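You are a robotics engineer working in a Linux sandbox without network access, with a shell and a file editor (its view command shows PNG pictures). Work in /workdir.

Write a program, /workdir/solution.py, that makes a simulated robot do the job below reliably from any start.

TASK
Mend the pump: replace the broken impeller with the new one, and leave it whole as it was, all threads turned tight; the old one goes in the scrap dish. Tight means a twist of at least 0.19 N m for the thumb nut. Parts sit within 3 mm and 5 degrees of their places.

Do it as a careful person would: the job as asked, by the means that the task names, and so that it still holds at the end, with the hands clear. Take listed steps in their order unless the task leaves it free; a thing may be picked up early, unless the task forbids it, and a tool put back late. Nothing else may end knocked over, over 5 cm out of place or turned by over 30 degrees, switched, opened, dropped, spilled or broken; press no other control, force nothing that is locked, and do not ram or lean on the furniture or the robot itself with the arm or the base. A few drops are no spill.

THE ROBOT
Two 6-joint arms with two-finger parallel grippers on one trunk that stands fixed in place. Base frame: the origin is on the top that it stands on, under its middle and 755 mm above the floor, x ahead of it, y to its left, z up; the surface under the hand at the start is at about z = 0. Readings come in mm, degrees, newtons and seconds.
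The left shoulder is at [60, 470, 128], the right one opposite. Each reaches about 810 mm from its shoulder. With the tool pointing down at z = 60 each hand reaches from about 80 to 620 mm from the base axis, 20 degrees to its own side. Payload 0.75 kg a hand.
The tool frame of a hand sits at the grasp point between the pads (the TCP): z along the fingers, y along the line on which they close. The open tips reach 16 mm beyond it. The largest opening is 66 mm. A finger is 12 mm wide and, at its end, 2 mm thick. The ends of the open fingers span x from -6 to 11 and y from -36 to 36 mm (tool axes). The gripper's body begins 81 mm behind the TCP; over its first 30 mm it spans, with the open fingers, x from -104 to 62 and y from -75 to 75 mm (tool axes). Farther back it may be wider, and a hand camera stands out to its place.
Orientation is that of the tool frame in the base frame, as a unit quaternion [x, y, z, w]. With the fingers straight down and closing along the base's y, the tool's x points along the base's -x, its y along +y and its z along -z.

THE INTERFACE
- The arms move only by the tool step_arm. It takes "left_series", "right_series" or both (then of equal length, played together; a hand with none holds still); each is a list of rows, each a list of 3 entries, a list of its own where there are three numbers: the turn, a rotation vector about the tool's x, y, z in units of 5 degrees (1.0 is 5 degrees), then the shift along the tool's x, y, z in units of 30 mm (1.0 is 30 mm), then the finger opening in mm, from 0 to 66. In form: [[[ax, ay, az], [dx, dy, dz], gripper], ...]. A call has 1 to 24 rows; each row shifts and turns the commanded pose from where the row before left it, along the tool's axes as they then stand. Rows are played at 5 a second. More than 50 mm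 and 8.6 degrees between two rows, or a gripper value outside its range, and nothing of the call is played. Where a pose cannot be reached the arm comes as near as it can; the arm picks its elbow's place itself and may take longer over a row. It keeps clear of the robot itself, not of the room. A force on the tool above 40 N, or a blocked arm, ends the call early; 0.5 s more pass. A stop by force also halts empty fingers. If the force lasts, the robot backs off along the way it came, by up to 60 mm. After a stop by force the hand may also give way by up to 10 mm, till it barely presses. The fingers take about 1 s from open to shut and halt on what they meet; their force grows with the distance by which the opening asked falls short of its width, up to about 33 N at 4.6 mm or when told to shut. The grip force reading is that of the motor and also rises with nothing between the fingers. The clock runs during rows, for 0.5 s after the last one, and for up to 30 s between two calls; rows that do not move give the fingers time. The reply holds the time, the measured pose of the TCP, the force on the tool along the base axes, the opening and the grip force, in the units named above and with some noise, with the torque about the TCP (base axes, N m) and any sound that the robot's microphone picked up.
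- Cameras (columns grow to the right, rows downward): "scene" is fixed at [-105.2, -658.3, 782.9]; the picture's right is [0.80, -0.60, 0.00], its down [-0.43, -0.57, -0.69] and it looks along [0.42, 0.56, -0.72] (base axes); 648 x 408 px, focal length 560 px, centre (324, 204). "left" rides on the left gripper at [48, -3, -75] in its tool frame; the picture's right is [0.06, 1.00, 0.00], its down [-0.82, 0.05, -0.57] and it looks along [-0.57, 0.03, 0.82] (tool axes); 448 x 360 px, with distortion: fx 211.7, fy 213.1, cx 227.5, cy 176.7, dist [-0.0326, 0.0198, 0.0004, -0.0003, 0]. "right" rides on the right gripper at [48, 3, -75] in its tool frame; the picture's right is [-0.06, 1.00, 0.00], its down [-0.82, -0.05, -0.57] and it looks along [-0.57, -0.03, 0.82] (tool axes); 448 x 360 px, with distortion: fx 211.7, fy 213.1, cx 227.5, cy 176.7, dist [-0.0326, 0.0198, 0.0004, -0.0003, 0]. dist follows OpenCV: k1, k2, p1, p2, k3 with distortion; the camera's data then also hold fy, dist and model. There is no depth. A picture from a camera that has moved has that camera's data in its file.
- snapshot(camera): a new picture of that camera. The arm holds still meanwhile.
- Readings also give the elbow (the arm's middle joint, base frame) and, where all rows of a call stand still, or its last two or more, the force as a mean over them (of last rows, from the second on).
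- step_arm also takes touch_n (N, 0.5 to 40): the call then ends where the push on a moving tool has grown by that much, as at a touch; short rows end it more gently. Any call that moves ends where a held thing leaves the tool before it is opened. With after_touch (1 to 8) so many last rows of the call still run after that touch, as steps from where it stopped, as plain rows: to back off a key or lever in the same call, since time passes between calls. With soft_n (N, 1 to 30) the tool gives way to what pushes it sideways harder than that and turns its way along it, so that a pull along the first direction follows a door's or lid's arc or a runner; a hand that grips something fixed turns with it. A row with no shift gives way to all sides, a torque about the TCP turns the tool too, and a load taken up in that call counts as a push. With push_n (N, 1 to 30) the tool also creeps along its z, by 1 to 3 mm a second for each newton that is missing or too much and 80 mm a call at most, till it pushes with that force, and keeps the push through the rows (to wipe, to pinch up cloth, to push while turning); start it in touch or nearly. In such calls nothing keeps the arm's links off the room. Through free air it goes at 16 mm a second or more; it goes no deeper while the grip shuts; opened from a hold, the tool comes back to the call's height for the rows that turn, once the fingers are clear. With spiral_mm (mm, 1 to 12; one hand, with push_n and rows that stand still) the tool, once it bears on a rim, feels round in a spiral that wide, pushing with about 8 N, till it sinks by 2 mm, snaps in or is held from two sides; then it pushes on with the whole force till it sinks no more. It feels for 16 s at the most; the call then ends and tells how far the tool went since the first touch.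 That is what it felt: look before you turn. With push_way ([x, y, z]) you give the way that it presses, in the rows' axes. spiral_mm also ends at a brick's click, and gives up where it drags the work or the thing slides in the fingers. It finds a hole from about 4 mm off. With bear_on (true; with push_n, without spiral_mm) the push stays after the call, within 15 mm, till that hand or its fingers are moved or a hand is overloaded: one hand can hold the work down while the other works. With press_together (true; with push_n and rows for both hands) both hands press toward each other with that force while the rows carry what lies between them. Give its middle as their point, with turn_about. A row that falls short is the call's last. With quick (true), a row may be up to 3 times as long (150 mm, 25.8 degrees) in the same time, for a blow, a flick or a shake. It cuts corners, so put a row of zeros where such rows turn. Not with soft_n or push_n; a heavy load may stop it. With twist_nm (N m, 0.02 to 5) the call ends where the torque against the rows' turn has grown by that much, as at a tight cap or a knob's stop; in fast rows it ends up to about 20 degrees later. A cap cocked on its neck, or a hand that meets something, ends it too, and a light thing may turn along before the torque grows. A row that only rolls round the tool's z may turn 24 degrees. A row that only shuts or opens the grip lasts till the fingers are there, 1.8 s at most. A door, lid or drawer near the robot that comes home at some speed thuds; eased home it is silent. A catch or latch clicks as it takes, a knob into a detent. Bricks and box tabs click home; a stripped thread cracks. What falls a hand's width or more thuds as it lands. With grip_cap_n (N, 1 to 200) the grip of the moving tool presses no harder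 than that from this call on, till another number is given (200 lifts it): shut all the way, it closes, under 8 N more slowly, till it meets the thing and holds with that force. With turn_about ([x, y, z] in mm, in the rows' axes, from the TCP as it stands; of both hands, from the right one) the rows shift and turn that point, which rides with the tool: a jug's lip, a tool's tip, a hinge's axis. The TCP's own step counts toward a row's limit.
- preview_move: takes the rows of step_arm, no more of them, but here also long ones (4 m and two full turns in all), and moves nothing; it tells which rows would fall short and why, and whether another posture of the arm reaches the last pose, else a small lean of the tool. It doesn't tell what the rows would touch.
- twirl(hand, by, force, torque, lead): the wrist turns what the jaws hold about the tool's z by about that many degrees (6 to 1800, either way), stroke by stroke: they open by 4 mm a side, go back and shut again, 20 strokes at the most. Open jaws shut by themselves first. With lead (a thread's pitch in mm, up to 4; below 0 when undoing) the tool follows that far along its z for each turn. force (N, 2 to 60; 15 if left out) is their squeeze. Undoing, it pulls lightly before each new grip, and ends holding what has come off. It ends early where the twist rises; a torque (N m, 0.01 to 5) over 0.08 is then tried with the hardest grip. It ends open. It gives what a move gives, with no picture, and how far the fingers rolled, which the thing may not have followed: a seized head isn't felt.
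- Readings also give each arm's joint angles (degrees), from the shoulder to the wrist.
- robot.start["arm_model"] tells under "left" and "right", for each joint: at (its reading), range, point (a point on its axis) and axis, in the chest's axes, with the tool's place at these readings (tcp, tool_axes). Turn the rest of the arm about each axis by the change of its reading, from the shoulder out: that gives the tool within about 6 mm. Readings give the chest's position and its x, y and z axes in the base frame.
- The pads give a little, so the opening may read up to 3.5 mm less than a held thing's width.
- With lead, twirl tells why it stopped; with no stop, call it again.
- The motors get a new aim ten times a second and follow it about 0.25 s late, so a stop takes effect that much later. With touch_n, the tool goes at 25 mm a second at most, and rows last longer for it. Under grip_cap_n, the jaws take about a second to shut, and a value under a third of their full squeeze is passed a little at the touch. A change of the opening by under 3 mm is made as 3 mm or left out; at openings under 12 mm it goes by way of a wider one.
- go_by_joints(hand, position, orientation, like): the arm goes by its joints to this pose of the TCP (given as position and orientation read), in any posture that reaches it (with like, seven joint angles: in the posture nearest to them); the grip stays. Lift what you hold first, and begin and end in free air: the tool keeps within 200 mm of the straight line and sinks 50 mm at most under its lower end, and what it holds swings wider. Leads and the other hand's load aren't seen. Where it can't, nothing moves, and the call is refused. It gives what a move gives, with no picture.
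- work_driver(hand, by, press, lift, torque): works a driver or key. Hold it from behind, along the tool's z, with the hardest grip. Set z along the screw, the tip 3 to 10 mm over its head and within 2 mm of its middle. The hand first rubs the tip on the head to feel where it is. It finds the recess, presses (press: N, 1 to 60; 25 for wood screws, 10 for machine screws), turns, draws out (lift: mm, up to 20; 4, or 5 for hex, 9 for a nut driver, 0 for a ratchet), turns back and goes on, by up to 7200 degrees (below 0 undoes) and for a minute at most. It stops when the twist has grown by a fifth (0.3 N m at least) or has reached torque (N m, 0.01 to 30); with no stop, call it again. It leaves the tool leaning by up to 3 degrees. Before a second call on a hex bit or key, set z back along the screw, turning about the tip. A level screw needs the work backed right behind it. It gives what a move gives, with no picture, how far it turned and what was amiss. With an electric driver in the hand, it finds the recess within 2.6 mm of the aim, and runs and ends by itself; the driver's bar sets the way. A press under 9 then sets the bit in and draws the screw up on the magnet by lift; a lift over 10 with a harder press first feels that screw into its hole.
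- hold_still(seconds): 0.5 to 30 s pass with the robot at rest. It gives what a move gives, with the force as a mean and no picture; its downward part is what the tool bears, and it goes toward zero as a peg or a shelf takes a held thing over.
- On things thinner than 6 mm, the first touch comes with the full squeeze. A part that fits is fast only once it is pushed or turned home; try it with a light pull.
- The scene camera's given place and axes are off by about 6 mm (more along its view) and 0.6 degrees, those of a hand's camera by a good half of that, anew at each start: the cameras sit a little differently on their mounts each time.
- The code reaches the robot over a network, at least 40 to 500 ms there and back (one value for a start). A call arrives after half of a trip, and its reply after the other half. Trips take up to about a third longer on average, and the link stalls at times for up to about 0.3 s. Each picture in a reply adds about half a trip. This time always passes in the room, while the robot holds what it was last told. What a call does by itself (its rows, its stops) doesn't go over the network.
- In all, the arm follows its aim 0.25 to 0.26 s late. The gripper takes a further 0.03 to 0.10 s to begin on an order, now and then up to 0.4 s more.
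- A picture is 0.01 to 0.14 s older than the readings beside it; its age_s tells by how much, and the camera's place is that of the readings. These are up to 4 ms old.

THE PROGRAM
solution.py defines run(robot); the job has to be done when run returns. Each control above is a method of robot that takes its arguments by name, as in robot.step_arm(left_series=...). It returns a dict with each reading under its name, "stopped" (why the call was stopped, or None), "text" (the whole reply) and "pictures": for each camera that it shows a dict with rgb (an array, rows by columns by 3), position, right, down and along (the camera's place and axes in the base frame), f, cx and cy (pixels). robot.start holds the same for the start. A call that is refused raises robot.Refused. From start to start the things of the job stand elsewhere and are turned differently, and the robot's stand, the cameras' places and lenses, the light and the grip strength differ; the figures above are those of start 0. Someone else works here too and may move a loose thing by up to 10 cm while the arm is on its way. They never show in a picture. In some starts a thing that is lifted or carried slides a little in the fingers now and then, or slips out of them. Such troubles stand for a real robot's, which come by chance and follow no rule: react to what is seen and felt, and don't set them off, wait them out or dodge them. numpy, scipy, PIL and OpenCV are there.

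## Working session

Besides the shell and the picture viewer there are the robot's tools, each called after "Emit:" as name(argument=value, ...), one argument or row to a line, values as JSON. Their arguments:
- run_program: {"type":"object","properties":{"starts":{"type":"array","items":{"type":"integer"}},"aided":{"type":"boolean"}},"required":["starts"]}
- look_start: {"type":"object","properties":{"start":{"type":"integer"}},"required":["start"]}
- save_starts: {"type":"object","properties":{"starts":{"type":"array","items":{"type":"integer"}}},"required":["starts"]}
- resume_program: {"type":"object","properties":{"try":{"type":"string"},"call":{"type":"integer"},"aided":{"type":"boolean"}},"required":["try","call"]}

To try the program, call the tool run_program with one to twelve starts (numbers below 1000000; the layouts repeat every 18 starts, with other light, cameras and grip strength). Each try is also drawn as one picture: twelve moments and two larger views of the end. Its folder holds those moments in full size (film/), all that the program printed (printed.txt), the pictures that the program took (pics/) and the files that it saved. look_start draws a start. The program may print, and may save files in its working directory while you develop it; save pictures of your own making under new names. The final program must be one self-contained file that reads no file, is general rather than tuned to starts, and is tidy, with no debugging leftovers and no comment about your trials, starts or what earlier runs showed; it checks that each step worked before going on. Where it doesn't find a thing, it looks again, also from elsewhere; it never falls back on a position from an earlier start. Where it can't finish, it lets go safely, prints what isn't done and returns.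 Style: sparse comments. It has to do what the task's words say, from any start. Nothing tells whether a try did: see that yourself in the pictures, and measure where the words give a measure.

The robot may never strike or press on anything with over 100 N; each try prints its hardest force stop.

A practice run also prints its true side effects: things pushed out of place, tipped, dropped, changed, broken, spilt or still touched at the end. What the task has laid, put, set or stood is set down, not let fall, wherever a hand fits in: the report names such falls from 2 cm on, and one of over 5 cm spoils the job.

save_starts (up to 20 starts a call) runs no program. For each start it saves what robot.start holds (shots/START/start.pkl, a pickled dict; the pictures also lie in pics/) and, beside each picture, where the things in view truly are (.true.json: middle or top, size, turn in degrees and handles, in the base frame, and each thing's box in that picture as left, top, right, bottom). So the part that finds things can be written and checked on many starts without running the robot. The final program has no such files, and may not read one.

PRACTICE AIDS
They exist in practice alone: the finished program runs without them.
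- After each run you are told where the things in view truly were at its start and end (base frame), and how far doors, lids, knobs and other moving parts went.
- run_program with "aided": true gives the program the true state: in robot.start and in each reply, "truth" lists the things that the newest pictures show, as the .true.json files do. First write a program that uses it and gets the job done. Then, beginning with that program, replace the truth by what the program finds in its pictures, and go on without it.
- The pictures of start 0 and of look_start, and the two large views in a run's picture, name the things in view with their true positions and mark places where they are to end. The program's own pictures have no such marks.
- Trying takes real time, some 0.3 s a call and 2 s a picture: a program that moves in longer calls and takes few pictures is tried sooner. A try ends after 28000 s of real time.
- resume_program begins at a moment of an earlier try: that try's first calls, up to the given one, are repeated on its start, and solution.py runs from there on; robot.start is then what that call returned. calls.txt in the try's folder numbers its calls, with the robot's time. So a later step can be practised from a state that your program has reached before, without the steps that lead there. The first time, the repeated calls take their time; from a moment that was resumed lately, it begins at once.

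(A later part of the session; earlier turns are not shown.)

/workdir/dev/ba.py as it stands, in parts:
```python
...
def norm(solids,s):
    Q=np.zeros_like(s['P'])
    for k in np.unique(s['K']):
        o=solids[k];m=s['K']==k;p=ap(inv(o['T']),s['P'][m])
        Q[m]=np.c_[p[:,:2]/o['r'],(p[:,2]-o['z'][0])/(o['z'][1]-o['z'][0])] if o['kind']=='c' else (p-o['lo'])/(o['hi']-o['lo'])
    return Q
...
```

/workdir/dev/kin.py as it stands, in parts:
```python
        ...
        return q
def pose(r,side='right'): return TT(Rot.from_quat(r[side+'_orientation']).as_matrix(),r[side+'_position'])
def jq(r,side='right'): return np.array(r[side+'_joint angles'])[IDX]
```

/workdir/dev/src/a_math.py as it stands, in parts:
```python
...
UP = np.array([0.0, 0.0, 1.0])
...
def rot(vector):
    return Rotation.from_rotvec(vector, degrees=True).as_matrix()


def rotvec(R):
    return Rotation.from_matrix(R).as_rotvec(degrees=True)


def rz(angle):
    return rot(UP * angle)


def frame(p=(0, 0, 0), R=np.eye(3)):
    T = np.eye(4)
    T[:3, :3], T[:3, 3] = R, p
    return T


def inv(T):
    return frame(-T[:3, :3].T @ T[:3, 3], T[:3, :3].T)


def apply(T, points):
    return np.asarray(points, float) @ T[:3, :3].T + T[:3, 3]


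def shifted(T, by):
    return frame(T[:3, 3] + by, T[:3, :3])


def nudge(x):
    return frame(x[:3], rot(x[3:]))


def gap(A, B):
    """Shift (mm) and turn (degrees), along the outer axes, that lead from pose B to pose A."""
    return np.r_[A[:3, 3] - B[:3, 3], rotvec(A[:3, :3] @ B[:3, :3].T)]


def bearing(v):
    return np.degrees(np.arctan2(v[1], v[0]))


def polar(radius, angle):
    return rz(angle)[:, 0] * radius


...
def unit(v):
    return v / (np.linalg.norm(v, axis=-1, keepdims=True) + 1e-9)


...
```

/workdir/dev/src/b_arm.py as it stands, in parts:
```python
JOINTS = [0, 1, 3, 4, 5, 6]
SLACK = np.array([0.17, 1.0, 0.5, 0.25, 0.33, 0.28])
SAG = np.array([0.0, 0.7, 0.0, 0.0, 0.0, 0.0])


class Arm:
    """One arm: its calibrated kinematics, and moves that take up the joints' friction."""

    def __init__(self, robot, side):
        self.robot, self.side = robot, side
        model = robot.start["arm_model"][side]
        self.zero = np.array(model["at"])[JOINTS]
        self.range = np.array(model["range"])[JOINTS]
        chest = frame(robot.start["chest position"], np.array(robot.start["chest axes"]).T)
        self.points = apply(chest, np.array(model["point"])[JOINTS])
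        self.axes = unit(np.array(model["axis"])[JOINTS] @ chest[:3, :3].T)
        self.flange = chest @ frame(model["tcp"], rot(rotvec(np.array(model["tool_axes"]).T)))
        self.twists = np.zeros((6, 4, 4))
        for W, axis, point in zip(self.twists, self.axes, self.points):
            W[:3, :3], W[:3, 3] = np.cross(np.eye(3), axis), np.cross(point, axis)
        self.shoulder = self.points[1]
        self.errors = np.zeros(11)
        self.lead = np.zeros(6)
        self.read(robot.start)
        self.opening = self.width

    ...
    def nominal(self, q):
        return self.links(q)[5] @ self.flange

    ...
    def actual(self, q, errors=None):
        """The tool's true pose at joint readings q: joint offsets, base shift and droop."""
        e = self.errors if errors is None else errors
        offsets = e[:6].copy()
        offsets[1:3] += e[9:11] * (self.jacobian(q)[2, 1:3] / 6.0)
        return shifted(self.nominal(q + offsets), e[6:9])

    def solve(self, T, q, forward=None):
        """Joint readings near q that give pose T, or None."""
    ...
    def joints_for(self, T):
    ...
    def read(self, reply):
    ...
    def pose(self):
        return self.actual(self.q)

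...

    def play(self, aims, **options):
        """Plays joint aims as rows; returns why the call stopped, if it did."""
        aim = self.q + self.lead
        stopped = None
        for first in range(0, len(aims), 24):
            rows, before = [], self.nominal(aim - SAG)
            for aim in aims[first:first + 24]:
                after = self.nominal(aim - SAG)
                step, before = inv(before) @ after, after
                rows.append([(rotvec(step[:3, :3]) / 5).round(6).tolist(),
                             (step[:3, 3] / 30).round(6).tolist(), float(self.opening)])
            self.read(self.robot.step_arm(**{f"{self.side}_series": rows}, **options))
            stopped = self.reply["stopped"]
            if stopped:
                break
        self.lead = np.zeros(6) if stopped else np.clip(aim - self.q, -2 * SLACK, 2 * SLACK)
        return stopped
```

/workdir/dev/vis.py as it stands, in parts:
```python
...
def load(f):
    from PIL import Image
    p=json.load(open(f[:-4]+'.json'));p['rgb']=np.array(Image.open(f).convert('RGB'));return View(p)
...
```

```bash
cd /workdir/dev; cat > src/c_vision.py <<'EOF'
ROOM, BLACK, WHITE, BRASS, STEEL, YELLOW, HOLE, BLUE, RED, PLATE, TRAY, TABLE = range(12)
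COLOURS = np.array([[150, 85, 50], [50, 47, 45], [195, 190, 178], [175, 125, 35], [150, 148, 142],
                    [190, 150, 30], [60, 50, 40], [35, 60, 140], [170, 45, 30], [200, 200, 200],
                    [120, 155, 180], [150, 85, 50]], float)
FINGER = np.array([[8.4, 0.2, 17.5], [-1.4, -0.2, 16.0], [-18.4, 4.7, -30.0], [17.3, 23.0, -30.0]])


class Solid:
    """An upright cylinder (size is a radius) or box (size is a pair of half widths) of a part."""

    def __init__(self, size, low, high, colour, edges="", at=np.eye(4)):
        self.size, self.low, self.high = size, low, high
        self.colour, self.edges, self.at = colour, edges, at
        self.round = np.isscalar(size)

    def moved(self, T):
        return Solid(self.size, self.low, self.high, self.colour, self.edges, T @ self.at)

    def depth(self, rays):
        """Where rays from the origin enter it."""
        eye = -self.at[:3, :3].T @ self.at[:3, 3]
        d = rays @ self.at[:3, :3]
        d = np.where(np.abs(d) < 1e-9, 1e-9, d)
        ends = [(np.array([[self.low], [self.high]]) - eye[2]) / d[:, 2]]
        if self.round:
            a, b = d[:, 0] ** 2 + d[:, 1] ** 2, d[:, :2] @ eye[:2]
            root = np.sqrt(np.maximum(b * b - a * (eye[:2] @ eye[:2] - self.size ** 2), 0))
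            ends.append(np.array([-b - root, -b + root]) / a)
        else:
            ends += [(np.array([[-h], [h]]) - eye[k]) / d[:, k] for k, h in enumerate(self.size)]
        enter, leave = np.min(ends, 1).max(0), np.max(ends, 1).min(0)
        return np.where((enter < leave) & (enter > 0), enter, np.inf)

    def outline(self, step):
        """Points and tangents on its top (t), bottom (b) and side (s) edges, seen from the origin."""
        eye = -self.at[:3, :3].T @ self.at[:3, 3]
        step *= np.linalg.norm(eye - UP * self.high)
        levels = [z for z, key in ((self.low, "b"), (self.high, "t")) if key in self.edges]
        points, tangents, lines = [np.zeros((0, 3))], [np.zeros((0, 3))], []
        if self.round:
            a = np.linspace(0, 2 * np.pi, int(np.clip(6.3 * self.size / step, 12, 160)), endpoint=False)
            for z in levels:
                points.append(np.c_[np.cos(a), np.sin(a), 0 * a] * self.size + UP * z)
                tangents.append(np.c_[-np.sin(a), np.cos(a), 0 * a])
            half = np.degrees(np.arccos(min(1.0, self.size / np.hypot(*eye[:2]))))
            corners = [polar(self.size, bearing(eye) + s * half) for s in (-1, 1) if half > 10]
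        else:
            corners = np.array([[-1, -1, 0], [1, -1, 0], [1, 1, 0], [-1, 1, 0]]) * [*self.size, 0]
            lines = [(corners[k - 1] + UP * z, corners[k] + UP * z) for k in range(4) for z in levels]
        if "s" in self.edges:
            lines += [(c + UP * self.low, c + UP * self.high) for c in corners]
        for a, b in lines:
            seen = np.linalg.norm(np.cross(b - a, unit((a + b) / 2 - eye)))
            n = int(np.clip(seen / step, 1, 80))
            points.append(a + (np.arange(n)[:, None] + 0.5) / n * (b - a))
            tangents.append(np.tile(unit(b - a), (n, 1)))
        return apply(self.at, np.vstack(points)), np.vstack(tangents) @ self.at[:3, :3].T


def placed(solids, T):
    return [solid.moved(T) for solid in solids]


def cast(solids, rays, backdrop=ROOM):
    depths = np.array([solid.depth(rays) for solid in solids] + [np.full(len(rays), 1e6)])
    return depths.min(0), np.array([s.colour for s in solids] + [backdrop])[depths.argmin(0)]


def tone(rgb):
    """Brightness and two colour contrasts, on a log scale."""
    r, g, b = np.moveaxis(np.log(rgb + 20.0), -1, 0)
    return np.stack([(r + g + b) / 6, r - b, 2 * g - r - b], -1)


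class View:
    """A picture with its camera."""

    def __init__(self, picture):
        self.rgb = np.asarray(picture["rgb"], np.float32)
        axes = np.column_stack([picture["right"], picture["down"], picture["along"]])
        self.stated = frame(picture["position"], rot(rotvec(axes)))
        self.pose = self.stated
        self.focal = np.array([picture["f"], picture.get("fy", picture["f"])])
        self.centre = np.array([picture["cx"], picture["cy"]]) - 0.5
        self.lens = picture.get("dist", np.zeros(5))
        self.size = np.array(self.rgb.shape[1::-1])
        self.hidden = np.zeros(self.rgb.shape[:2], bool)

    def distort(self, xy):
        k1, k2, p1, p2, k3 = self.lens
        x, y = xy[..., 0], xy[..., 1]
        r = np.minimum(x * x + y * y, 3.0)
        gain = 1 + r * (k1 + r * (k2 + r * k3))
        return np.stack([x * gain + 2 * p1 * x * y + p2 * (r + 2 * x * x),
                         y * gain + 2 * p2 * x * y + p1 * (r + 2 * y * y)], -1)

    def pixels(self, points):
        """Projects points given in the camera's frame."""
        return self.distort(points[..., :2] / np.maximum(points[..., 2:], 1.0)) * self.focal + self.centre

    def project(self, points):
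        return self.pixels(apply(inv(self.pose), points))

    def rays(self, pixels):
        seen = (np.asarray(pixels, float) - self.centre) / self.focal
        xy = seen
        for _ in range(5):
            xy = xy + seen - self.distort(xy)
        return np.concatenate([xy, np.ones_like(xy[..., :1])], -1)

    def on_level(self, pixels, z):
        d = self.rays(pixels) @ self.pose[:3, :3].T
        return self.pose[:3, 3] + d * (z - self.pose[2, 3]) / np.minimum(d[..., 2:], -0.02)

    def sample(self, pixels, image=None):
        image = np.atleast_3d(self.rgb if image is None else image)
        where = [pixels[..., 1], pixels[..., 0]]
        return np.stack([ndimage.map_coordinates(image[..., k], where, order=1, mode="nearest")
                         for k in range(image.shape[2])], -1)

    def inside(self, pixels, border=4):
        return np.all((pixels > border) & (pixels < self.size - 1 - border), -1)

    def shows(self, pixels):
        x, y = np.moveaxis(np.clip(pixels, 0, self.size - 1).astype(int), -1, 0)
        return self.inside(pixels) & ~self.hidden[y, x]

    def hide_fingers(self, mount, width, margin=3):
        front, inner, heel, outer = FINGER
        heel, shoulder = inner + 1.6 * (heel - inner), front + 0.75 * (outer - front)
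        corners = np.array([front, inner, heel, heel + [0, 90, 0], shoulder + [0, 90, 0], shoulder, front])
        rim = np.vstack([np.linspace(a, b, 8) for a, b in zip(corners, corners[1:])]) + [0, width / 2, 0]
        mask = np.zeros(self.rgb.shape[:2], np.uint8)
        for side in (-1, 1):
            cv2.fillPoly(mask, [self.pixels(apply(inv(mount), rim * [1, side, 1])).round().astype(np.int32)], 1)
        self.hidden = ndimage.binary_dilation(mask, iterations=margin)

    def find_edges(self, pixels, normals, before, after, reach):
        """Looks along the normals for the step between two colours: places and weights."""
        offsets = np.arange(-reach - 3, reach + 3.01, 0.5)
        line = pixels[:, None] + offsets[:, None] * normals[:, None]
        along = normals[:, None, ::-1] * [-0.9, 0.9]
        colour = (self.sample(line - along) + self.sample(line) + self.sample(line + along)) / 3
        level = np.einsum("nkc,nc->nk", tone(colour), unit(tone(COLOURS[after]) - tone(COLOURS[before])))
        rise = level[:, 8:-4] - level[:, 4:-8]
        rows = np.arange(len(pixels))
        index = (rise * np.exp(-0.6 * (offsets[6:-6] / reach) ** 2)).argmax(1)
        strength, index = rise[rows, index], index + 6
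        for _ in range(2):
            window = colour[rows[:, None], np.clip(index[:, None] + np.arange(-4, 5), 0, len(offsets) - 1)]
            step = window[:, -1] - window[:, 0]
            slope = np.maximum(np.einsum("nkc,nc->nk", np.diff(window, axis=1), unit(step)), 0) ** 2
            offset = offsets[index] + slope @ (np.arange(8) / 2 - 1.75) / (slope.sum(1) + 1e-9)
            index = np.clip(np.round(2 * (offset - offsets[0])).astype(int), 0, len(offsets) - 1)
        weight = np.clip((strength - 0.03) / 0.1, 0, 1) * np.clip(np.linalg.norm(step, axis=1) / 30, 0, 1)
        return pixels + offset[:, None] * normals, weight

    def normals(self, points, tangents):
        return unit(self.pixels(points + 0.1 * tangents) - self.pixels(points))[:, ::-1] * [1, -1]

    def contour(self, solids, around, backdrop, clear=2.5):
        """Visible edge points of solids in the camera's frame, with the colours on either side."""
        points, tangents = map(np.vstack, zip(*[s.outline(2.2 / self.focal[0]) for s in solids if s.edges]))
        keep = (points[:, 2] > 20) & self.shows(self.pixels(points))
        points, tangents = points[keep], tangents[keep]
        scene = solids + around
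        keep = cast(scene, points / points[:, 2:])[0] > points[:, 2] - 0.5
        points, normals = points[keep], self.normals(points[keep], tangents[keep])
        probes = self.pixels(points) + np.array([-clear, -0.3, 0.3, clear])[:, None, None] * normals
        far, before, after, beyond = cast(scene, self.rays(probes).reshape(-1, 3), backdrop)[1].reshape(4, -1)
        keep = (far == before) & (after == beyond) & (COLOURS[before] != COLOURS[after]).any(1)
        return points[keep], normals[keep], before[keep], after[keep]


class Fit:
    """Moves a part's pose, within a spread, till its outline lies on the edges in the views."""

    def __init__(self, views, solids, guess, spread, around=(), backdrop=ROOM, reaches=(8, 5, 3, 2, 2), clear=2.5):
        self.pose, self.score, self.count, self.marks = guess, 0.0, 0, []
        self.information = np.zeros((6, 6))
        prior = np.diag(1 / np.array(spread, float) ** 2)
        for reach in reaches:
            self.marks = []
            for view in views:
                T = inv(view.pose) @ self.pose
                points, normals, before, after = view.contour(
                    placed(solids, T), placed(around, inv(view.pose)), backdrop, clear)
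                if len(points):
                    found, weight = view.find_edges(view.pixels(points), normals, before, after, reach)
                    self.marks.append((view, apply(inv(T), points), normals, found, weight))
            if not self.marks:
                return
            weight = np.concatenate([mark[4] for mark in self.marks])
            for _ in range(4):
                misses = self.misses(self.pose)
                J = np.column_stack([(self.misses(self.pose @ nudge(0.02 * e)) - misses) / 0.02 for e in np.eye(6)])
                w = weight / (1 + (4 * misses / reach) ** 2) / (0.4 * reach) ** 2
                self.information = J.T @ (w[:, None] * J)
                away = gap(inv(guess) @ self.pose, np.eye(4))
                self.pose = self.pose @ nudge(-np.linalg.solve(self.information + prior, J.T @ (w * misses) + prior @ away))
        self.good = weight * (np.abs(self.misses(self.pose)) < 1.0)
        self.count, self.score = self.good.sum(), self.good.mean()

    def misses(self, pose):
        return np.concatenate([((view.project(apply(pose, points)) - found) * normals).sum(1)
                               for view, points, normals, found, _ in self.marks])


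def finger_edges(view, mount, width, reach):
    """The fingers' outline in the tool's frame, and where the picture shows it."""
    front, inner, heel, outer = FINGER + [0, width / 2, 0]
    points, tangents = [], []
    for side in (-1, 1):
        for a, b, first, last, n in ((front, inner, 0.2, 0.8, 8), (inner, heel, 0.05, 0.95, 24), (outer, front, 0.4, 0.92, 16)):
            points.append((a + np.linspace(first, last, n)[:, None] * (b - a)) * [1, side, 1])
            tangents.append(np.tile(unit(a - b) * [side, 1, side], (n, 1)))
    points, seen = np.vstack(points), apply(inv(mount), np.vstack(points))
    normals = view.normals(seen, np.vstack(tangents) @ mount[:3, :3])
    colours = np.ones(len(points), int)
    found, weight = view.find_edges(view.pixels(seen), normals, BLACK * colours, WHITE * colours, reach)
    return view, points, normals, found, weight * view.inside(found)
EOF
cat > src/d_parts.py <<'EOF'
STUD_ANGLES = (0, 115, -115)
STUDS = [polar(52, angle) for angle in STUD_ANGLES]
FLANGE_Z, NUT_Z, STUD_TOP = 56.0, 96.0, 103.0

MOTOR = [Solid((68, 75), 0, 6, PLATE, "t"), Solid(63, 50, 56, BLACK, "tbs"), Solid(45, 6, 50, BLACK),
         Solid((21, 36), 6, 44, YELLOW, at=frame((-41, 0, 0)))]
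OUTLET = frame((0, 0, 20.5), rot((0, -90, 0)))
HOUSING = [Solid(32, 0, 40, WHITE, "tbs"), Solid(15, 40, 68, WHITE, "t"), Solid(16.2, 40, 63, WHITE),
           Solid(11, 67.99, 68.01, HOLE, "t"), Solid(10.5, 20, 53, WHITE, "s", OUTLET), Solid(11.7, 53, 64, WHITE, "", OUTLET)]
for _angle, _stud in zip(STUD_ANGLES, STUDS):
    HOUSING += [Solid(9, 2, 40, WHITE, "ts", frame(_stud)), Solid((10, 2), 4, 36, WHITE, "", frame(0.7 * _stud, rz(_angle)))]
NUT = [Solid(12.6, 7, 16, BRASS, "t"), Solid(8, 0, 7, BRASS), Solid(3.35, 15.99, 16.01, HOLE, "t")]


def pump_model(nuts=(0, 1, 2), housing=True):
    solids = list(MOTOR)
    if housing:
        solids += placed(HOUSING, frame(UP * FLANGE_Z))
    for k in nuts:
        solids += placed(NUT, frame(STUDS[k] + UP * NUT_Z))
    return solids
EOF
cat > src/e_hand.py <<'EOF'
class Hand(Arm):
    """An arm with its camera; it calibrates itself on what it sees."""

    def __init__(self, robot, side):
        super().__init__(robot, side)
        self.stated_mount = inv(self.nominal(self.q)) @ View(robot.start["pictures"][side]).stated
        self.mount = self.stated_mount
        self.finger_marks, self.sightings = [], []

    def look(self):
        view = View(self.robot.snapshot(camera=self.side)["pictures"][self.side])
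        q = self.solve(view.stated @ inv(self.stated_mount), self.q, self.nominal)
        view.q, view.width = self.q if q is None else q, self.width
        return self.locate(view)

    def locate(self, view):
        view.pose = self.actual(view.q) @ self.mount
        view.hide_fingers(self.mount, view.width)
        return view

    def finger_misses(self, mount):
        return np.concatenate([((view.pixels(apply(inv(mount), points)) - found) * normals).sum(1) * np.sqrt(weight)
                               for view, points, normals, found, weight in self.finger_marks])

    def fit_mount(self, views):
        """Finds where the camera sits from the fingers' outline."""
        x = np.zeros(6)
        for reach in (18, 12, 8, 5, 3, 2):
            self.finger_marks = [finger_edges(view, self.mount, view.width, reach) for view in views]
            x = least_squares(lambda x: np.r_[self.finger_misses(self.stated_mount @ nudge(x)), x / [6, 6, 6, 0.3, 0.3, 0.3]],
                              x, loss="cauchy", f_scale=reach / 4).x
            self.mount = self.stated_mount @ nudge(x)
        self.finger_mount = self.mount

    def sight(self, view, fit, centre):
        """Keeps a sighting of the fixed landmark."""
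        about = np.eye(6)
        about[:3, 3:] = np.radians(np.cross(np.eye(3), -np.asarray(centre, float)))
        covariance = about @ np.linalg.inv(fit.information + 1e-3 * np.eye(6)) @ about.T
        covariance += np.diag([0.15, 0.15, 0.15, 0.05, 0.05, 0.05]) ** 2
        whiten = np.linalg.cholesky(np.linalg.inv(covariance)).T
        self.sightings.append((view.q, inv(view.pose) @ fit.pose @ frame(centre), frame(centre), whiten))

    def calibrate(self, landmark):
        """Fits the arm's errors, the camera's mount and the landmark's place to the sightings."""
        def unpack(x):
            return x[:11], self.finger_mount @ nudge(x[11:17]), frame((x[17], x[18], 0), rz(x[19]))

        def misses(x):
            errors, mount, place = unpack(x)
            out = [errors / [2, 1.5, 1.5, 4, 4, 4, 8, 8, 8, 0.5, 0.5], x[11:17] / [1, 1, 1, 0.3, 0.3, 0.3]]
            out.append(gap(inv(self.finger_mount) @ mount, np.eye(4))[2:3] / 0.5)
            for q, seen, centre, whiten in self.sightings:
                out.append(whiten @ gap(inv(place @ centre) @ self.actual(q, errors) @ mount @ seen, np.eye(4)))
            return np.concatenate(out)

        x = np.r_[self.errors, gap(inv(self.finger_mount) @ self.mount, np.eye(4)), landmark[:2, 3], bearing(landmark[:2, 0])]
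        result = least_squares(misses, x, loss="soft_l1", f_scale=2.0, max_nfev=15)
        self.errors, self.mount, landmark = unpack(result.x)
        self.residual = result.fun
        return landmark
EOF
python3 - <<'EOF'
import re
s=open('/workdir/dev/src/b_arm.py').read()
s=s.replace('SLACK = np.array([0.17, 1.0, 0.5, 0.25, 0.33, 0.28])','SLACK = np.array([0.2, 1.15, 0.6, 0.25, 0.35, 0.3])')
s=s.replace('SAG = np.array([0.0, 0.7, 0.0, 0.0, 0.0, 0.0])','SAG = np.array([0.0, 0.75, 0.0, 0.0, 0.1, 0.0])')
s=s.replace('        self.lead = np.zeros(6)\n        self.read(robot.start)','        self.lead = SAG.copy()\n        self.read(robot.start)')
s=s[:s.index('    def play(')]+'''    def play(self, aims, **options):
        """Plays joint aims as rows; returns why the call stopped, if it did."""
        start, aim, stopped = self.q, self.q + self.lead, None
        for first in range(0, len(aims), 24):
            rows, before = [], self.nominal(aim - SAG)
            for aim in aims[first:first + 24]:
                after = self.nominal(aim - SAG)
                step, before = inv(before) @ after, after
                rows.append([(rotvec(step[:3, :3]) / 5).round(6).tolist(),
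                             (step[:3, 3] / 30).round(6).tolist(), float(self.opening)])
            self.read(self.robot.step_arm(**{f"{self.side}_series": rows}, **options))
            stopped = self.reply["stopped"]
            if stopped:
                break
        self.lead = SAG.copy() if stopped else aim - self.q
        return stopped

    def path(self, T, pace, turn):
        """Joint angles along the straight line to pose T."""
        goal, start = self.joints_for(T), self.position
        if goal is None:
            raise Trouble("a place is out of reach")
        swing = np.abs(goal - self.q)[3:].max()
        n = int(np.ceil(max(np.linalg.norm(T[:3, 3] - start) / pace, swing / turn, 1)))
        steps = []
        for k in range(1, n + 1):
            q = self.q + (goal - self.q) * k / n
            exact = self.solve(frame(start + (T[:3, 3] - start) * k / n, self.actual(q)[:3, :3]), q)
            steps.append(q if exact is None else exact)
        return steps

    def move(self, T, pace=25.0, turn=7.0, rest=0, **options):
        steps, start = self.path(T, pace, turn), self.q
        way, aims = np.zeros(6), []
        for before, q in zip([self.q] + steps, steps):
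            way = np.clip(way + (q - before) / 0.15, -1, 1)
            aims.append(q + way * SLACK)
        stopped = self.play(aims + aims[-1:] * rest, **options)
        if not stopped and not options:
            slid = (np.abs(self.q - start) > 2) & (np.abs(way) == 1)
            self.lead = np.where(slid, np.clip(self.lead, (way - 0.4) * SLACK, (way + 0.4) * SLACK), self.lead)
        return stopped

    def grip(self, opening, **options):
        self.opening = opening
        return self.play([self.q + self.lead], **options)
'''
s=s.replace('class Arm:','class Trouble(Exception):\n    pass\n\n\nclass Arm:')
open('/workdir/dev/src/b_arm.py','w').write(s)
EOF
cat > lib.py <<'EOF'
import glob,pickle,sys,os
for f in sorted(glob.glob('/workdir/dev/src/[a-y]_*.py')): exec(compile(open(f).read(),f,'exec'))
from PIL import Image
np.set_printoptions(precision=2, suppress=True, linewidth=200)
class Fake:
    def __init__(s,start): s.start=start
def rec(run): return pickle.load(open(glob.glob(f'/workdir/runs/{run}*/rec.pkl')[0],'rb'))
def viewat(h,L,i):
    j=i
    while h.side+'_position' not in L[j][2]: j-=1
    h.read(L[j][2]); h.robot.snapshot=lambda camera: L[i][2]
    return h.look()
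def up(v,scale=3,gamma=1.0): return cv2.resize((255*(v.rgb/255)**gamma).astype(np.uint8),None,fx=scale,fy=scale,interpolation=cv2.INTER_CUBIC)
def dots(im,u,scale=3,col=(0,255,0)):
    for x,y in (np.asarray(u).reshape(-1,2)+0.5)*scale-0.5:
        if abs(x)<1e4 and abs(y)<1e4: cv2.circle(im,(int(round(x)),int(round(y))),1,col,-1)
    return im
def showfit(f,v,scale=3,im=None):
    im=up(v,scale) if im is None else im; k=0
    for view,P,n,found,w in f.marks:
        g=f.good[k:k+len(P)]>.3; k+=len(P)
        if view is v:
            u=v.project(apply(f.pose,P)); dots(im,u[g],scale); dots(im,u[~g],scale,(255,0,255))
    return im
def showmodel(v,solids,scale=3,im=None,col=(0,255,0)):
    im=up(v,scale) if im is None else im
    S=placed(solids,inv(v.pose))
    for s in S:
        s2=Solid(s.size,s.low,s.high,s.colour,'tbs',s.at); P,_=s2.outline(3/212)
        P=P[cast(S,P/P[:,2:])[0]>P[:,2]-.5]; dots(im,v.pixels(P),scale,col)
    return im
def crop(im,u,r,scale=3):
    x,y=(np.array(u)*scale).astype(int); r=int(r*scale); p=np.pad(im,((r,r),(r,r),(0,0)))
    x=np.clip(x,0,im.shape[1]);y=np.clip(y,0,im.shape[0])
    return p[y:y+2*r,x:x+2*r].copy()
def label(im,t): return cv2.putText(np.ascontiguousarray(im),str(t),(3,14),0,0.45,(0,255,255),1)
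def save(ims,f='a',cols=2):
    if not isinstance(ims,list): ims=[ims]
    h=max(i.shape[0] for i in ims);w=max(i.shape[1] for i in ims);cols=min(cols,len(ims))
    W=np.zeros((h*((len(ims)+cols-1)//cols),w*cols,3),np.uint8)
    for k,i in enumerate(ims): W[(k//cols)*h:(k//cols)*h+i.shape[0],(k%cols)*w:(k%cols)*w+i.shape[1]]=i
    Image.fromarray(W).save(f'/workdir/pics/{f}.png')
EOF
cat > t10.py <<'EOF'
from lib import *
import time
ims=[]
for s in range(18):
    st=pickle.load(open(f'../shots/{s}/start.pkl','rb'))
    o=[]
    for side in ('right','left'):
        h=Hand(Fake(st),side); L=[('start',{},st)]; v=viewat(h,L,0); t=time.time(); h.fit_mount([v]); m=h.finger_misses(h.mount)
        o+=[gap(h.mount,h.stated_mount),h.mount[:3,3],np.median(np.abs(m)).round(2),(np.abs(m)<1).mean().round(2)]
    print(s,*o)
    if s<2:
        h.locate(v); im=up(v,2); im[cv2.resize(v.hidden.astype(np.uint8),None,fx=2,fy=2)>0,2]=150; ims.append(im)
for run,P in (('004_start7',frame((360,-110,0),rz(-4))),('004_start0',frame((229,-112,0),rz(11)))):
    L=rec(run); h=Hand(Fake(L[0][2]),'right'); h.fit_mount([viewat(h,L,i) for i in (0,2,152)])
    for i in (2,4,78,80,82,88,90,92,94,96,108,116,124,132,138,140,142,144,146,148,150,152):
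        v=viewat(h,L,i); t=time.time()
        if i==2:
            f=max((Fit([v],pump_model(),shifted(P,[dx,dy,0]),[20,20,10,5,5,5],reaches=(16,12,8,5,3,2)) for dx in (-15,0,15) for dy in (-15,0,15)),key=lambda f:f.count)
        else: f=Fit([v],pump_model(),P,[5,5,5,2,2,2])
        t1=time.time();h.sight(v,f,[0,0,80]); e=gap(f.pose@frame([0,0,100]),P@frame([0,0,100])); P=h.calibrate(P)
        if i<95 or i>140: print(i,round(f.count),f.score.round(2),e,round(t1-t,2),round(time.time()-t1,2))
    print(h.errors,gap(h.mount,h.finger_mount),P[:2,3],bearing(P[:2,0]),h.residual[18:].std())
    v=viewat(h,L,158);im=up(v,2); im[cv2.resize(v.hidden.astype(np.uint8),None,fx=2,fy=2)>0,2]=150; ims.append(im)
save(ims)
EOF
python3 t10.py
```

```text
0 [ 0.16 -1.91 -1.2  -0.06  0.07  0.26] [ 47.25   0.79 -75.43] 0.08 1.0 [-3.94  0.29  3.84 -0.09  0.05 -0.15] [ 43.76  -2.67 -71.67] 0.08 1.0
1 [ 3.88  0.13 -0.04  0.02  0.02  0.11] [ 51.28   2.34 -74.47] 0.09 0.99 [ 0.91 -0.71  1.34  0.02 -0.07 -0.05] [ 48.8   -3.85 -73.73] 0.08 0.98
2 [-0.93 -1.02 -5.14  0.12 -0.06  0.1 ] [ 46.56   1.67 -79.36] 0.09 0.95 [-0.95  2.05  4.62 -0.08 -0.01 -0.04] [ 46.96  -1.   -70.71] 0.08 1.0
3 [-1.45 -0.62  4.66  0.23  0.05  0.14] [ 45.39   1.53 -69.48] 0.07 1.0 [ 0.97 -3.82 -1.34  0.03  0.02 -0.15] [ 48.49  -6.88 -76.76] 0.05 1.0
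4 [-1.71  0.39 -1.74  0.09  0.02 -0.02] [ 47.19   2.59 -76.17] 0.1 0.94 [ 0.26 -2.38  1.19 -0.46  0.03 -0.15] [ 48.61  -5.63 -74.32] 0.07 1.0
5 [ 0.14  1.14 -5.52  0.44  0.01  0.34] [ 47.33   4.69 -79.75] 0.08 0.96 [-4.23 -0.51 -1.15 -0.1  -0.    0.14] [ 43.82  -3.31 -75.9 ] 0.09 0.98
6 [-0.32 -0.85  4.24 -0.17  0.01  0.33] [ 48.22   2.25 -70.49] 0.08 1.0 [-0.21 -2.44 -1.01 -0.13  0.04 -0.42] [ 48.1   -5.29 -76.33] 0.07 1.0
7 [-2.59  1.62 -3.39  0.16 -0.33 -0.01] [ 45.65   3.71 -77.71] 0.09 0.97 [-0.07  0.34 -9.82 -0.3  -0.07  0.03] [ 49.32  -2.81 -83.53] 0.07 1.0
8 [-1.16 -7.56 10.82 -0.68 -0.01 -1.94] [ 46.89  -3.56 -63.61] 0.1 0.95 [-2.95 -1.26  8.08 -0.21 -0.01 -0.18] [ 44.91  -3.81 -67.46] 0.1 1.0
9 [ 3.98 -1.27 -2.62  0.16 -0.33 -0.03] [ 51.47   2.28 -77.06] 0.07 0.98 [ 0.95 -1.67  4.05  0.28  0.05 -0.39] [ 48.85  -4.47 -71.41] 0.11 0.99
10 [-2.82 -2.68 11.49 -0.35 -0.04 -1.74] [ 45.07  -0.83 -62.64] 0.09 0.98 [-5.41  0.68  4.6  -0.28 -0.18 -0.17] [ 42.59  -2.37 -70.82] 0.1 1.0
11 [-3.52  3.08 -3.23 -0.11  0.25  0.06] [ 44.61   6.13 -76.66] 0.08 0.98 [ 0.02 -4.26  0.69 -0.11  0.    0.16] [ 48.18  -7.01 -74.54] 0.07 1.0
12 [-0.09 -3.3   2.89  0.05 -0.1   0.61] [ 47.24   0.75 -71.05] 0.08 0.97 [-2.64 -5.9  14.28 -1.07  0.13 -2.18] [ 44.86  -8.75 -61.35] 0.11 0.97
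13 [-0.13  3.14 -0.2   0.09 -0.58  0.23] [ 47.31   5.34 -74.51] 0.09 1.0 [ 0.06 -2.42  6.56  0.01 -0.27 -0.32] [ 47.87  -5.68 -68.67] 0.11 1.0
14 [-5.99  0.53  1.02  0.52  0.05  0.02] [ 42.66   3.93 -73.82] 0.09 0.98 [ 0.43 -2.43  0.76  0.14 -0.01  0.06] [ 48.34  -5.33 -74.86] 0.07 0.99
15 [-4.1  -3.13  3.42 -0.05 -0.06  0.28] [ 43.18   0.12 -70.73] 0.07 0.96 [-3.29 -1.69  6.25 -0.31 -0.11 -0.37] [ 44.46  -4.48 -69.08] 0.08 1.0
16 [-3.35 -0.29  7.99  0.09 -0.17 -0.06] [ 44.74   3.85 -66.14] 0.11 0.98 [ 4.24 -0.97 -2.98 -0.31 -0.09  0.2 ] [ 52.2   -3.3  -78.74] 0.07 0.98
17 [-0.89 -0.48  2.31 -0.02  0.12 -0.01] [ 46.05   2.07 -72.23] 0.11 0.94 [-1.64 -1.37  7.94 -0.52  0.   -1.91] [ 46.05  -4.71 -67.19] 0.11 0.98
2 426 0.96 [ -9.78 -13.51  -4.29  -0.46   5.01  -1.83] 0.72 0.05
4 446 0.95 [ 4.48 -0.84 -1.38  0.3   2.49 -0.36] 0.07 0.09
78 436 0.95 [ 0.63 -0.43 -0.03 -0.32  0.06 -0.13] 0.07 0.13
80 450 0.96 [ 0.07  0.2   0.01 -0.09  0.03 -0.1 ] 0.07 0.09
82 418 0.92 [ 0.05 -0.19 -0.13 -0.02 -0.1  -0.2 ] 0.06 0.11
88 423 0.96 [ 0.02 -0.11 -0.09 -0.   -0.03  0.11] 0.06 0.11
90 426 0.95 [-0.24 -0.24  0.16 -0.1  -0.07  0.06] 0.06 0.12
92 416 0.96 [-0.09  0.05 -0.1   0.08 -0.13  0.12] 0.06 0.11
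94 337 0.93 [ 0.05 -0.17  0.27  0.05 -0.06 -0.07] 0.06 0.15
142 338 0.92 [-0.28  0.22 -0.31  0.04  0.11  0.02] 0.06 0.33
144 282 0.91 [ 0.64  0.19  0.8   0.06  0.11 -0.09] 0.05 0.28
146 273 0.93 [ 0.07  0.16  0.29 -0.08 -0.11 -0.02] 0.05 0.23
148 225 0.77 [ 0.4  -0.03 -0.37  0.07 -0.07  0.1 ] 0.05 0.24
150 383 0.94 [ 0.4   0.41  0.01 -0.02 -0.07  0.05] 0.06 0.39
152 299 0.94 [-0.1  -0.09 -0.38 -0.04 -0.04  0.06] 0.05 0.41
[-0.    0.33 -0.62 -3.76 -3.77 -0.82  0.    0.    0.17 -0.13  0.14] [ 0.05 -1.07 -0.67 -0.24  0.32  0.07] [ 382.82 -119.04] -5.286944389272369 0.9134520521507465
2 387 0.95 [-8.39 10.54  1.13  2.72  0.98  0.47] 0.72 0.05
4 450 0.95 [ 1.14 -1.48  0.26  0.63  0.03 -0.17] 0.06 0.06
78 448 0.95 [-0.2   0.18  0.13 -0.22 -0.02 -0.02] 0.06 0.07
80 395 0.96 [ 0.26  0.06 -0.02 -0.17  0.12 -0.18] 0.06 0.12
82 355 0.89 [ 0.2   0.39  0.13  0.07  0.14 -0.05] 0.06 0.09
88 455 0.96 [-0.19  0.18 -0.21 -0.05 -0.    0.12] 0.06 0.08
90 480 0.95 [ 0.25 -0.04 -0.11 -0.01 -0.02  0.08] 0.06 0.16
92 452 0.94 [ 0.09 -0.04 -0.09  0.18 -0.01 -0.07] 0.06 0.1
94 428 0.98 [-0.41  0.14 -0.12 -0.05 -0.02  0.11] 0.06 0.15
142 372 0.9 [-0.45 -0.16 -0.05  0.04 -0.07  0.09] 0.06 0.22
144 254 0.9 [ 0.06 -0.13  0.07  0.15 -0.01 -0.04] 0.05 0.29
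146 313 0.96 [ 0.14  0.14  0.17 -0.11 -0.12  0.01] 0.05 0.36
148 244 0.81 [ 0.76  0.18 -0.05  0.37 -0.08  0.2 ] 0.05 0.26
150 421 0.95 [ 0.1  -0.18 -0.23 -0.01  0.   -0.04] 0.06 0.26
152 303 0.94 [-0.04 -0.34  0.35 -0.05 -0.12 -0.11] 0.06 0.27
[-0.    0.15 -0.24 -2.22  1.86  1.56  0.    0.    0.34 -0.1  -0.08] [-1.06 -0.64 -0.71 -0.29  0.27  0.06] [ 229.69 -115.91] 9.789462849779207 0.8614603769443226
```

View /workdir/pics/a.png

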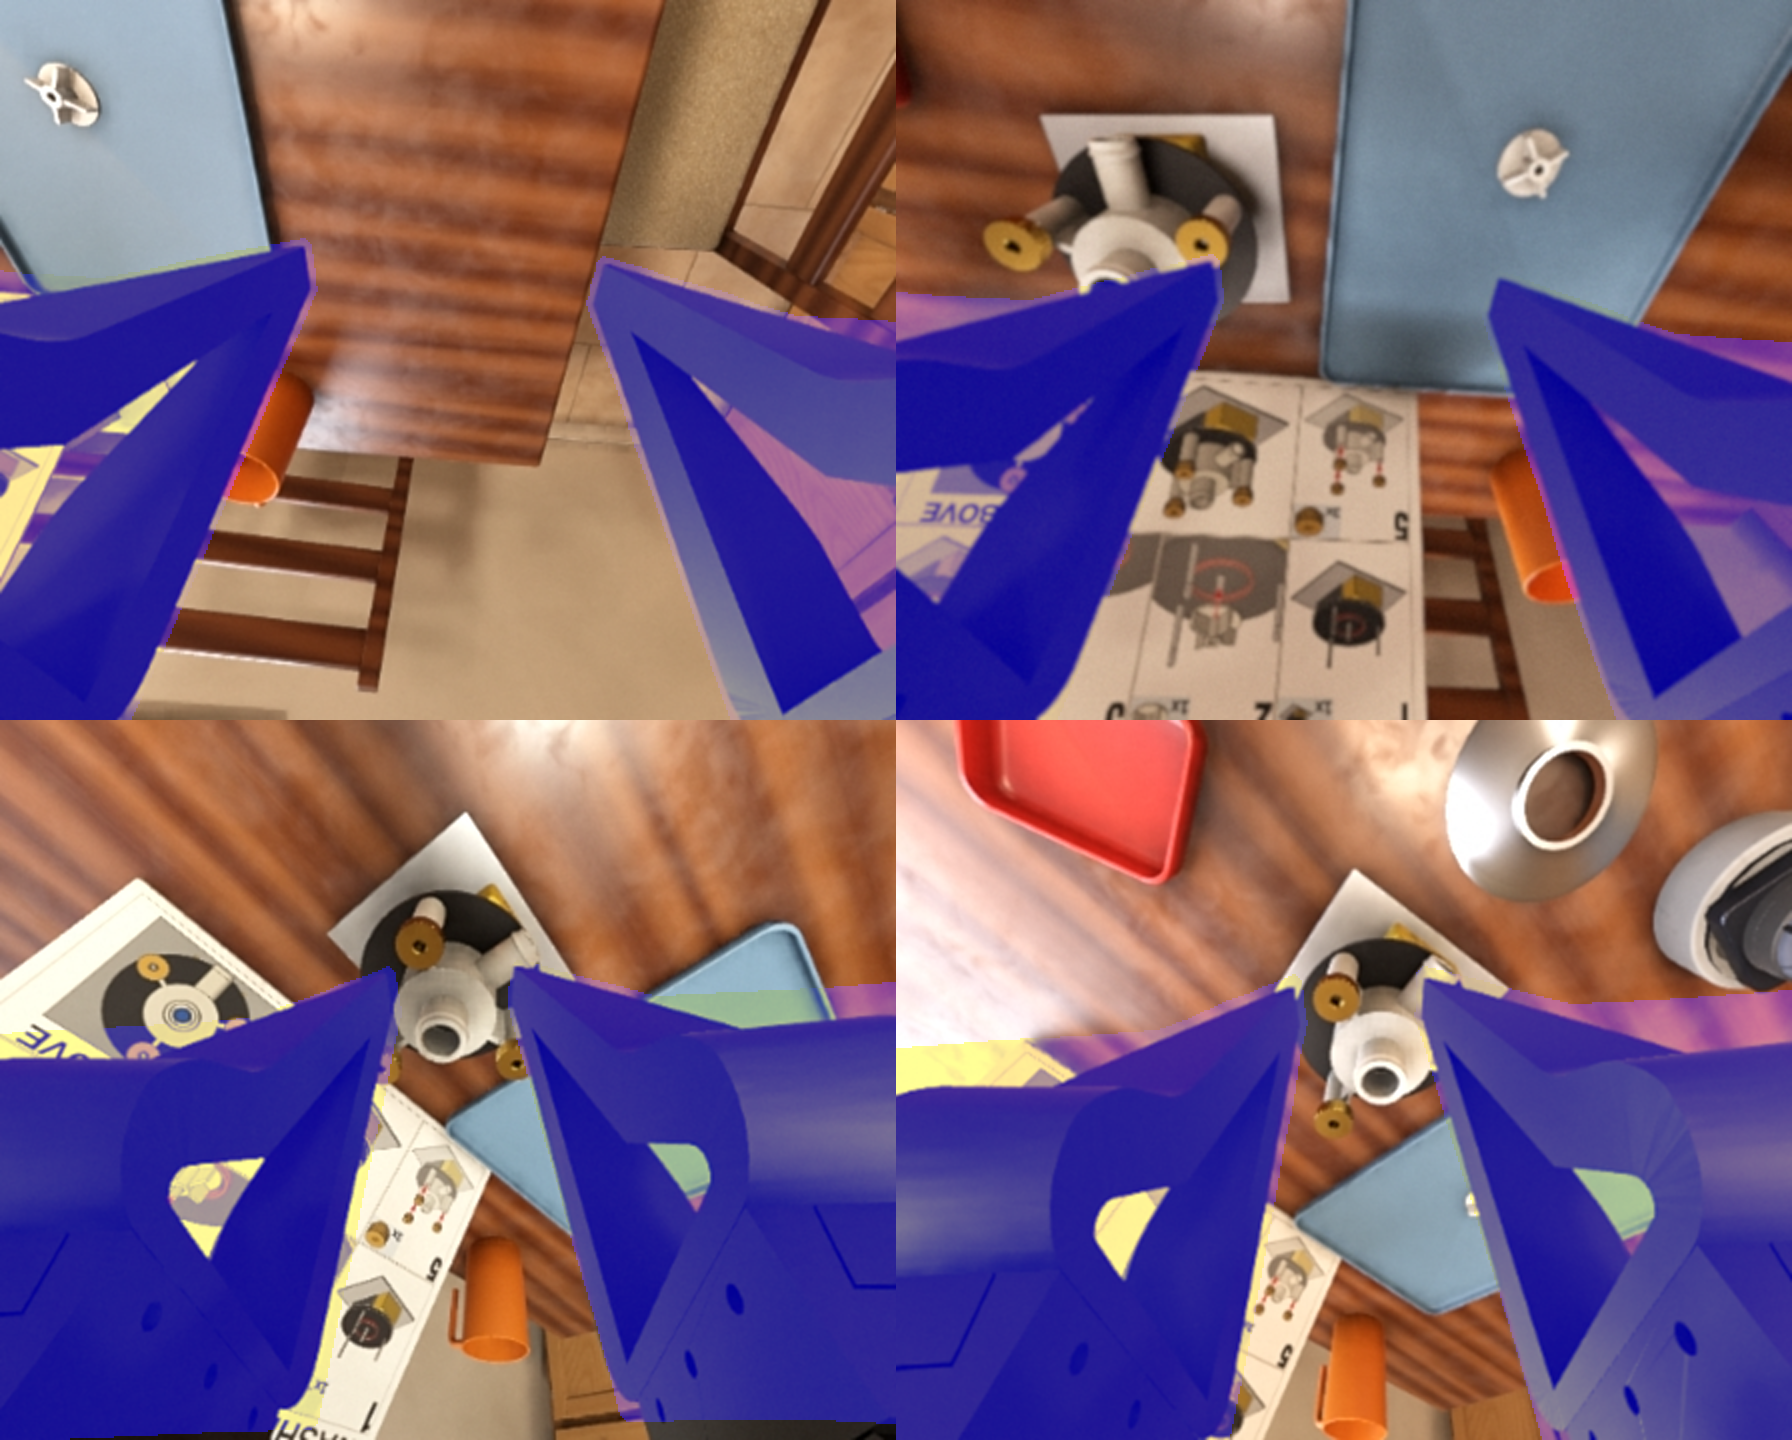

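```bash
cd /workdir/dev; cat > t11.py <<'EOF'
from lib import *
ims=[]
for s,side in ((8,'right'),(10,'right'),(12,'left'),(7,'left'),(16,'right'),(1,'right')):
    st=pickle.load(open(f'../shots/{s}/start.pkl','rb'))
    h=Hand(Fake(st),side); L=[('start',{},st)]; v=viewat(h,L,0); h.fit_mount([v])
    im=up(v,2,.7); _,P,n,f,w=h.finger_marks[0]
    dots(im,v.pixels(apply(inv(h.mount),P)),2); dots(im,v.pixels(apply(inv(h.stated_mount),P)),2,(255,0,255)); ims.append(im[220:600,50:850])
    print(s,side,h.width,{k:x for k,x in st['pictures'][side].items() if k in('f','fy','cx','cy','dist')})
save(ims)
EOF
python3 t11.py
```

```text
8 right 65.9 {'f': 211.7, 'cx': 227.5, 'cy': 176.7, 'fy': 213.1, 'dist': array([-0.03,  0.02,  0.  , -0.  ,  0.  ])}
10 right 66.0 {'f': 211.7, 'cx': 227.5, 'cy': 176.7, 'fy': 213.1, 'dist': array([-0.03,  0.02,  0.  , -0.  ,  0.  ])}
12 left 66.0 {'f': 211.7, 'cx': 227.5, 'cy': 176.7, 'fy': 213.1, 'dist': array([-0.03,  0.02,  0.  , -0.  ,  0.  ])}
7 left 66.0 {'f': 211.7, 'cx': 227.5, 'cy': 176.7, 'fy': 213.1, 'dist': array([-0.03,  0.02,  0.  , -0.  ,  0.  ])}
16 right 66.0 {'f': 211.7, 'cx': 227.5, 'cy': 176.7, 'fy': 213.1, 'dist': array([-0.03,  0.02,  0.  , -0.  ,  0.  ])}
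1 right 66.1 {'f': 211.7, 'cx': 227.5, 'cy': 176.7, 'fy': 213.1, 'dist': array([-0.03,  0.02,  0.  , -0.  ,  0.  ])}
```

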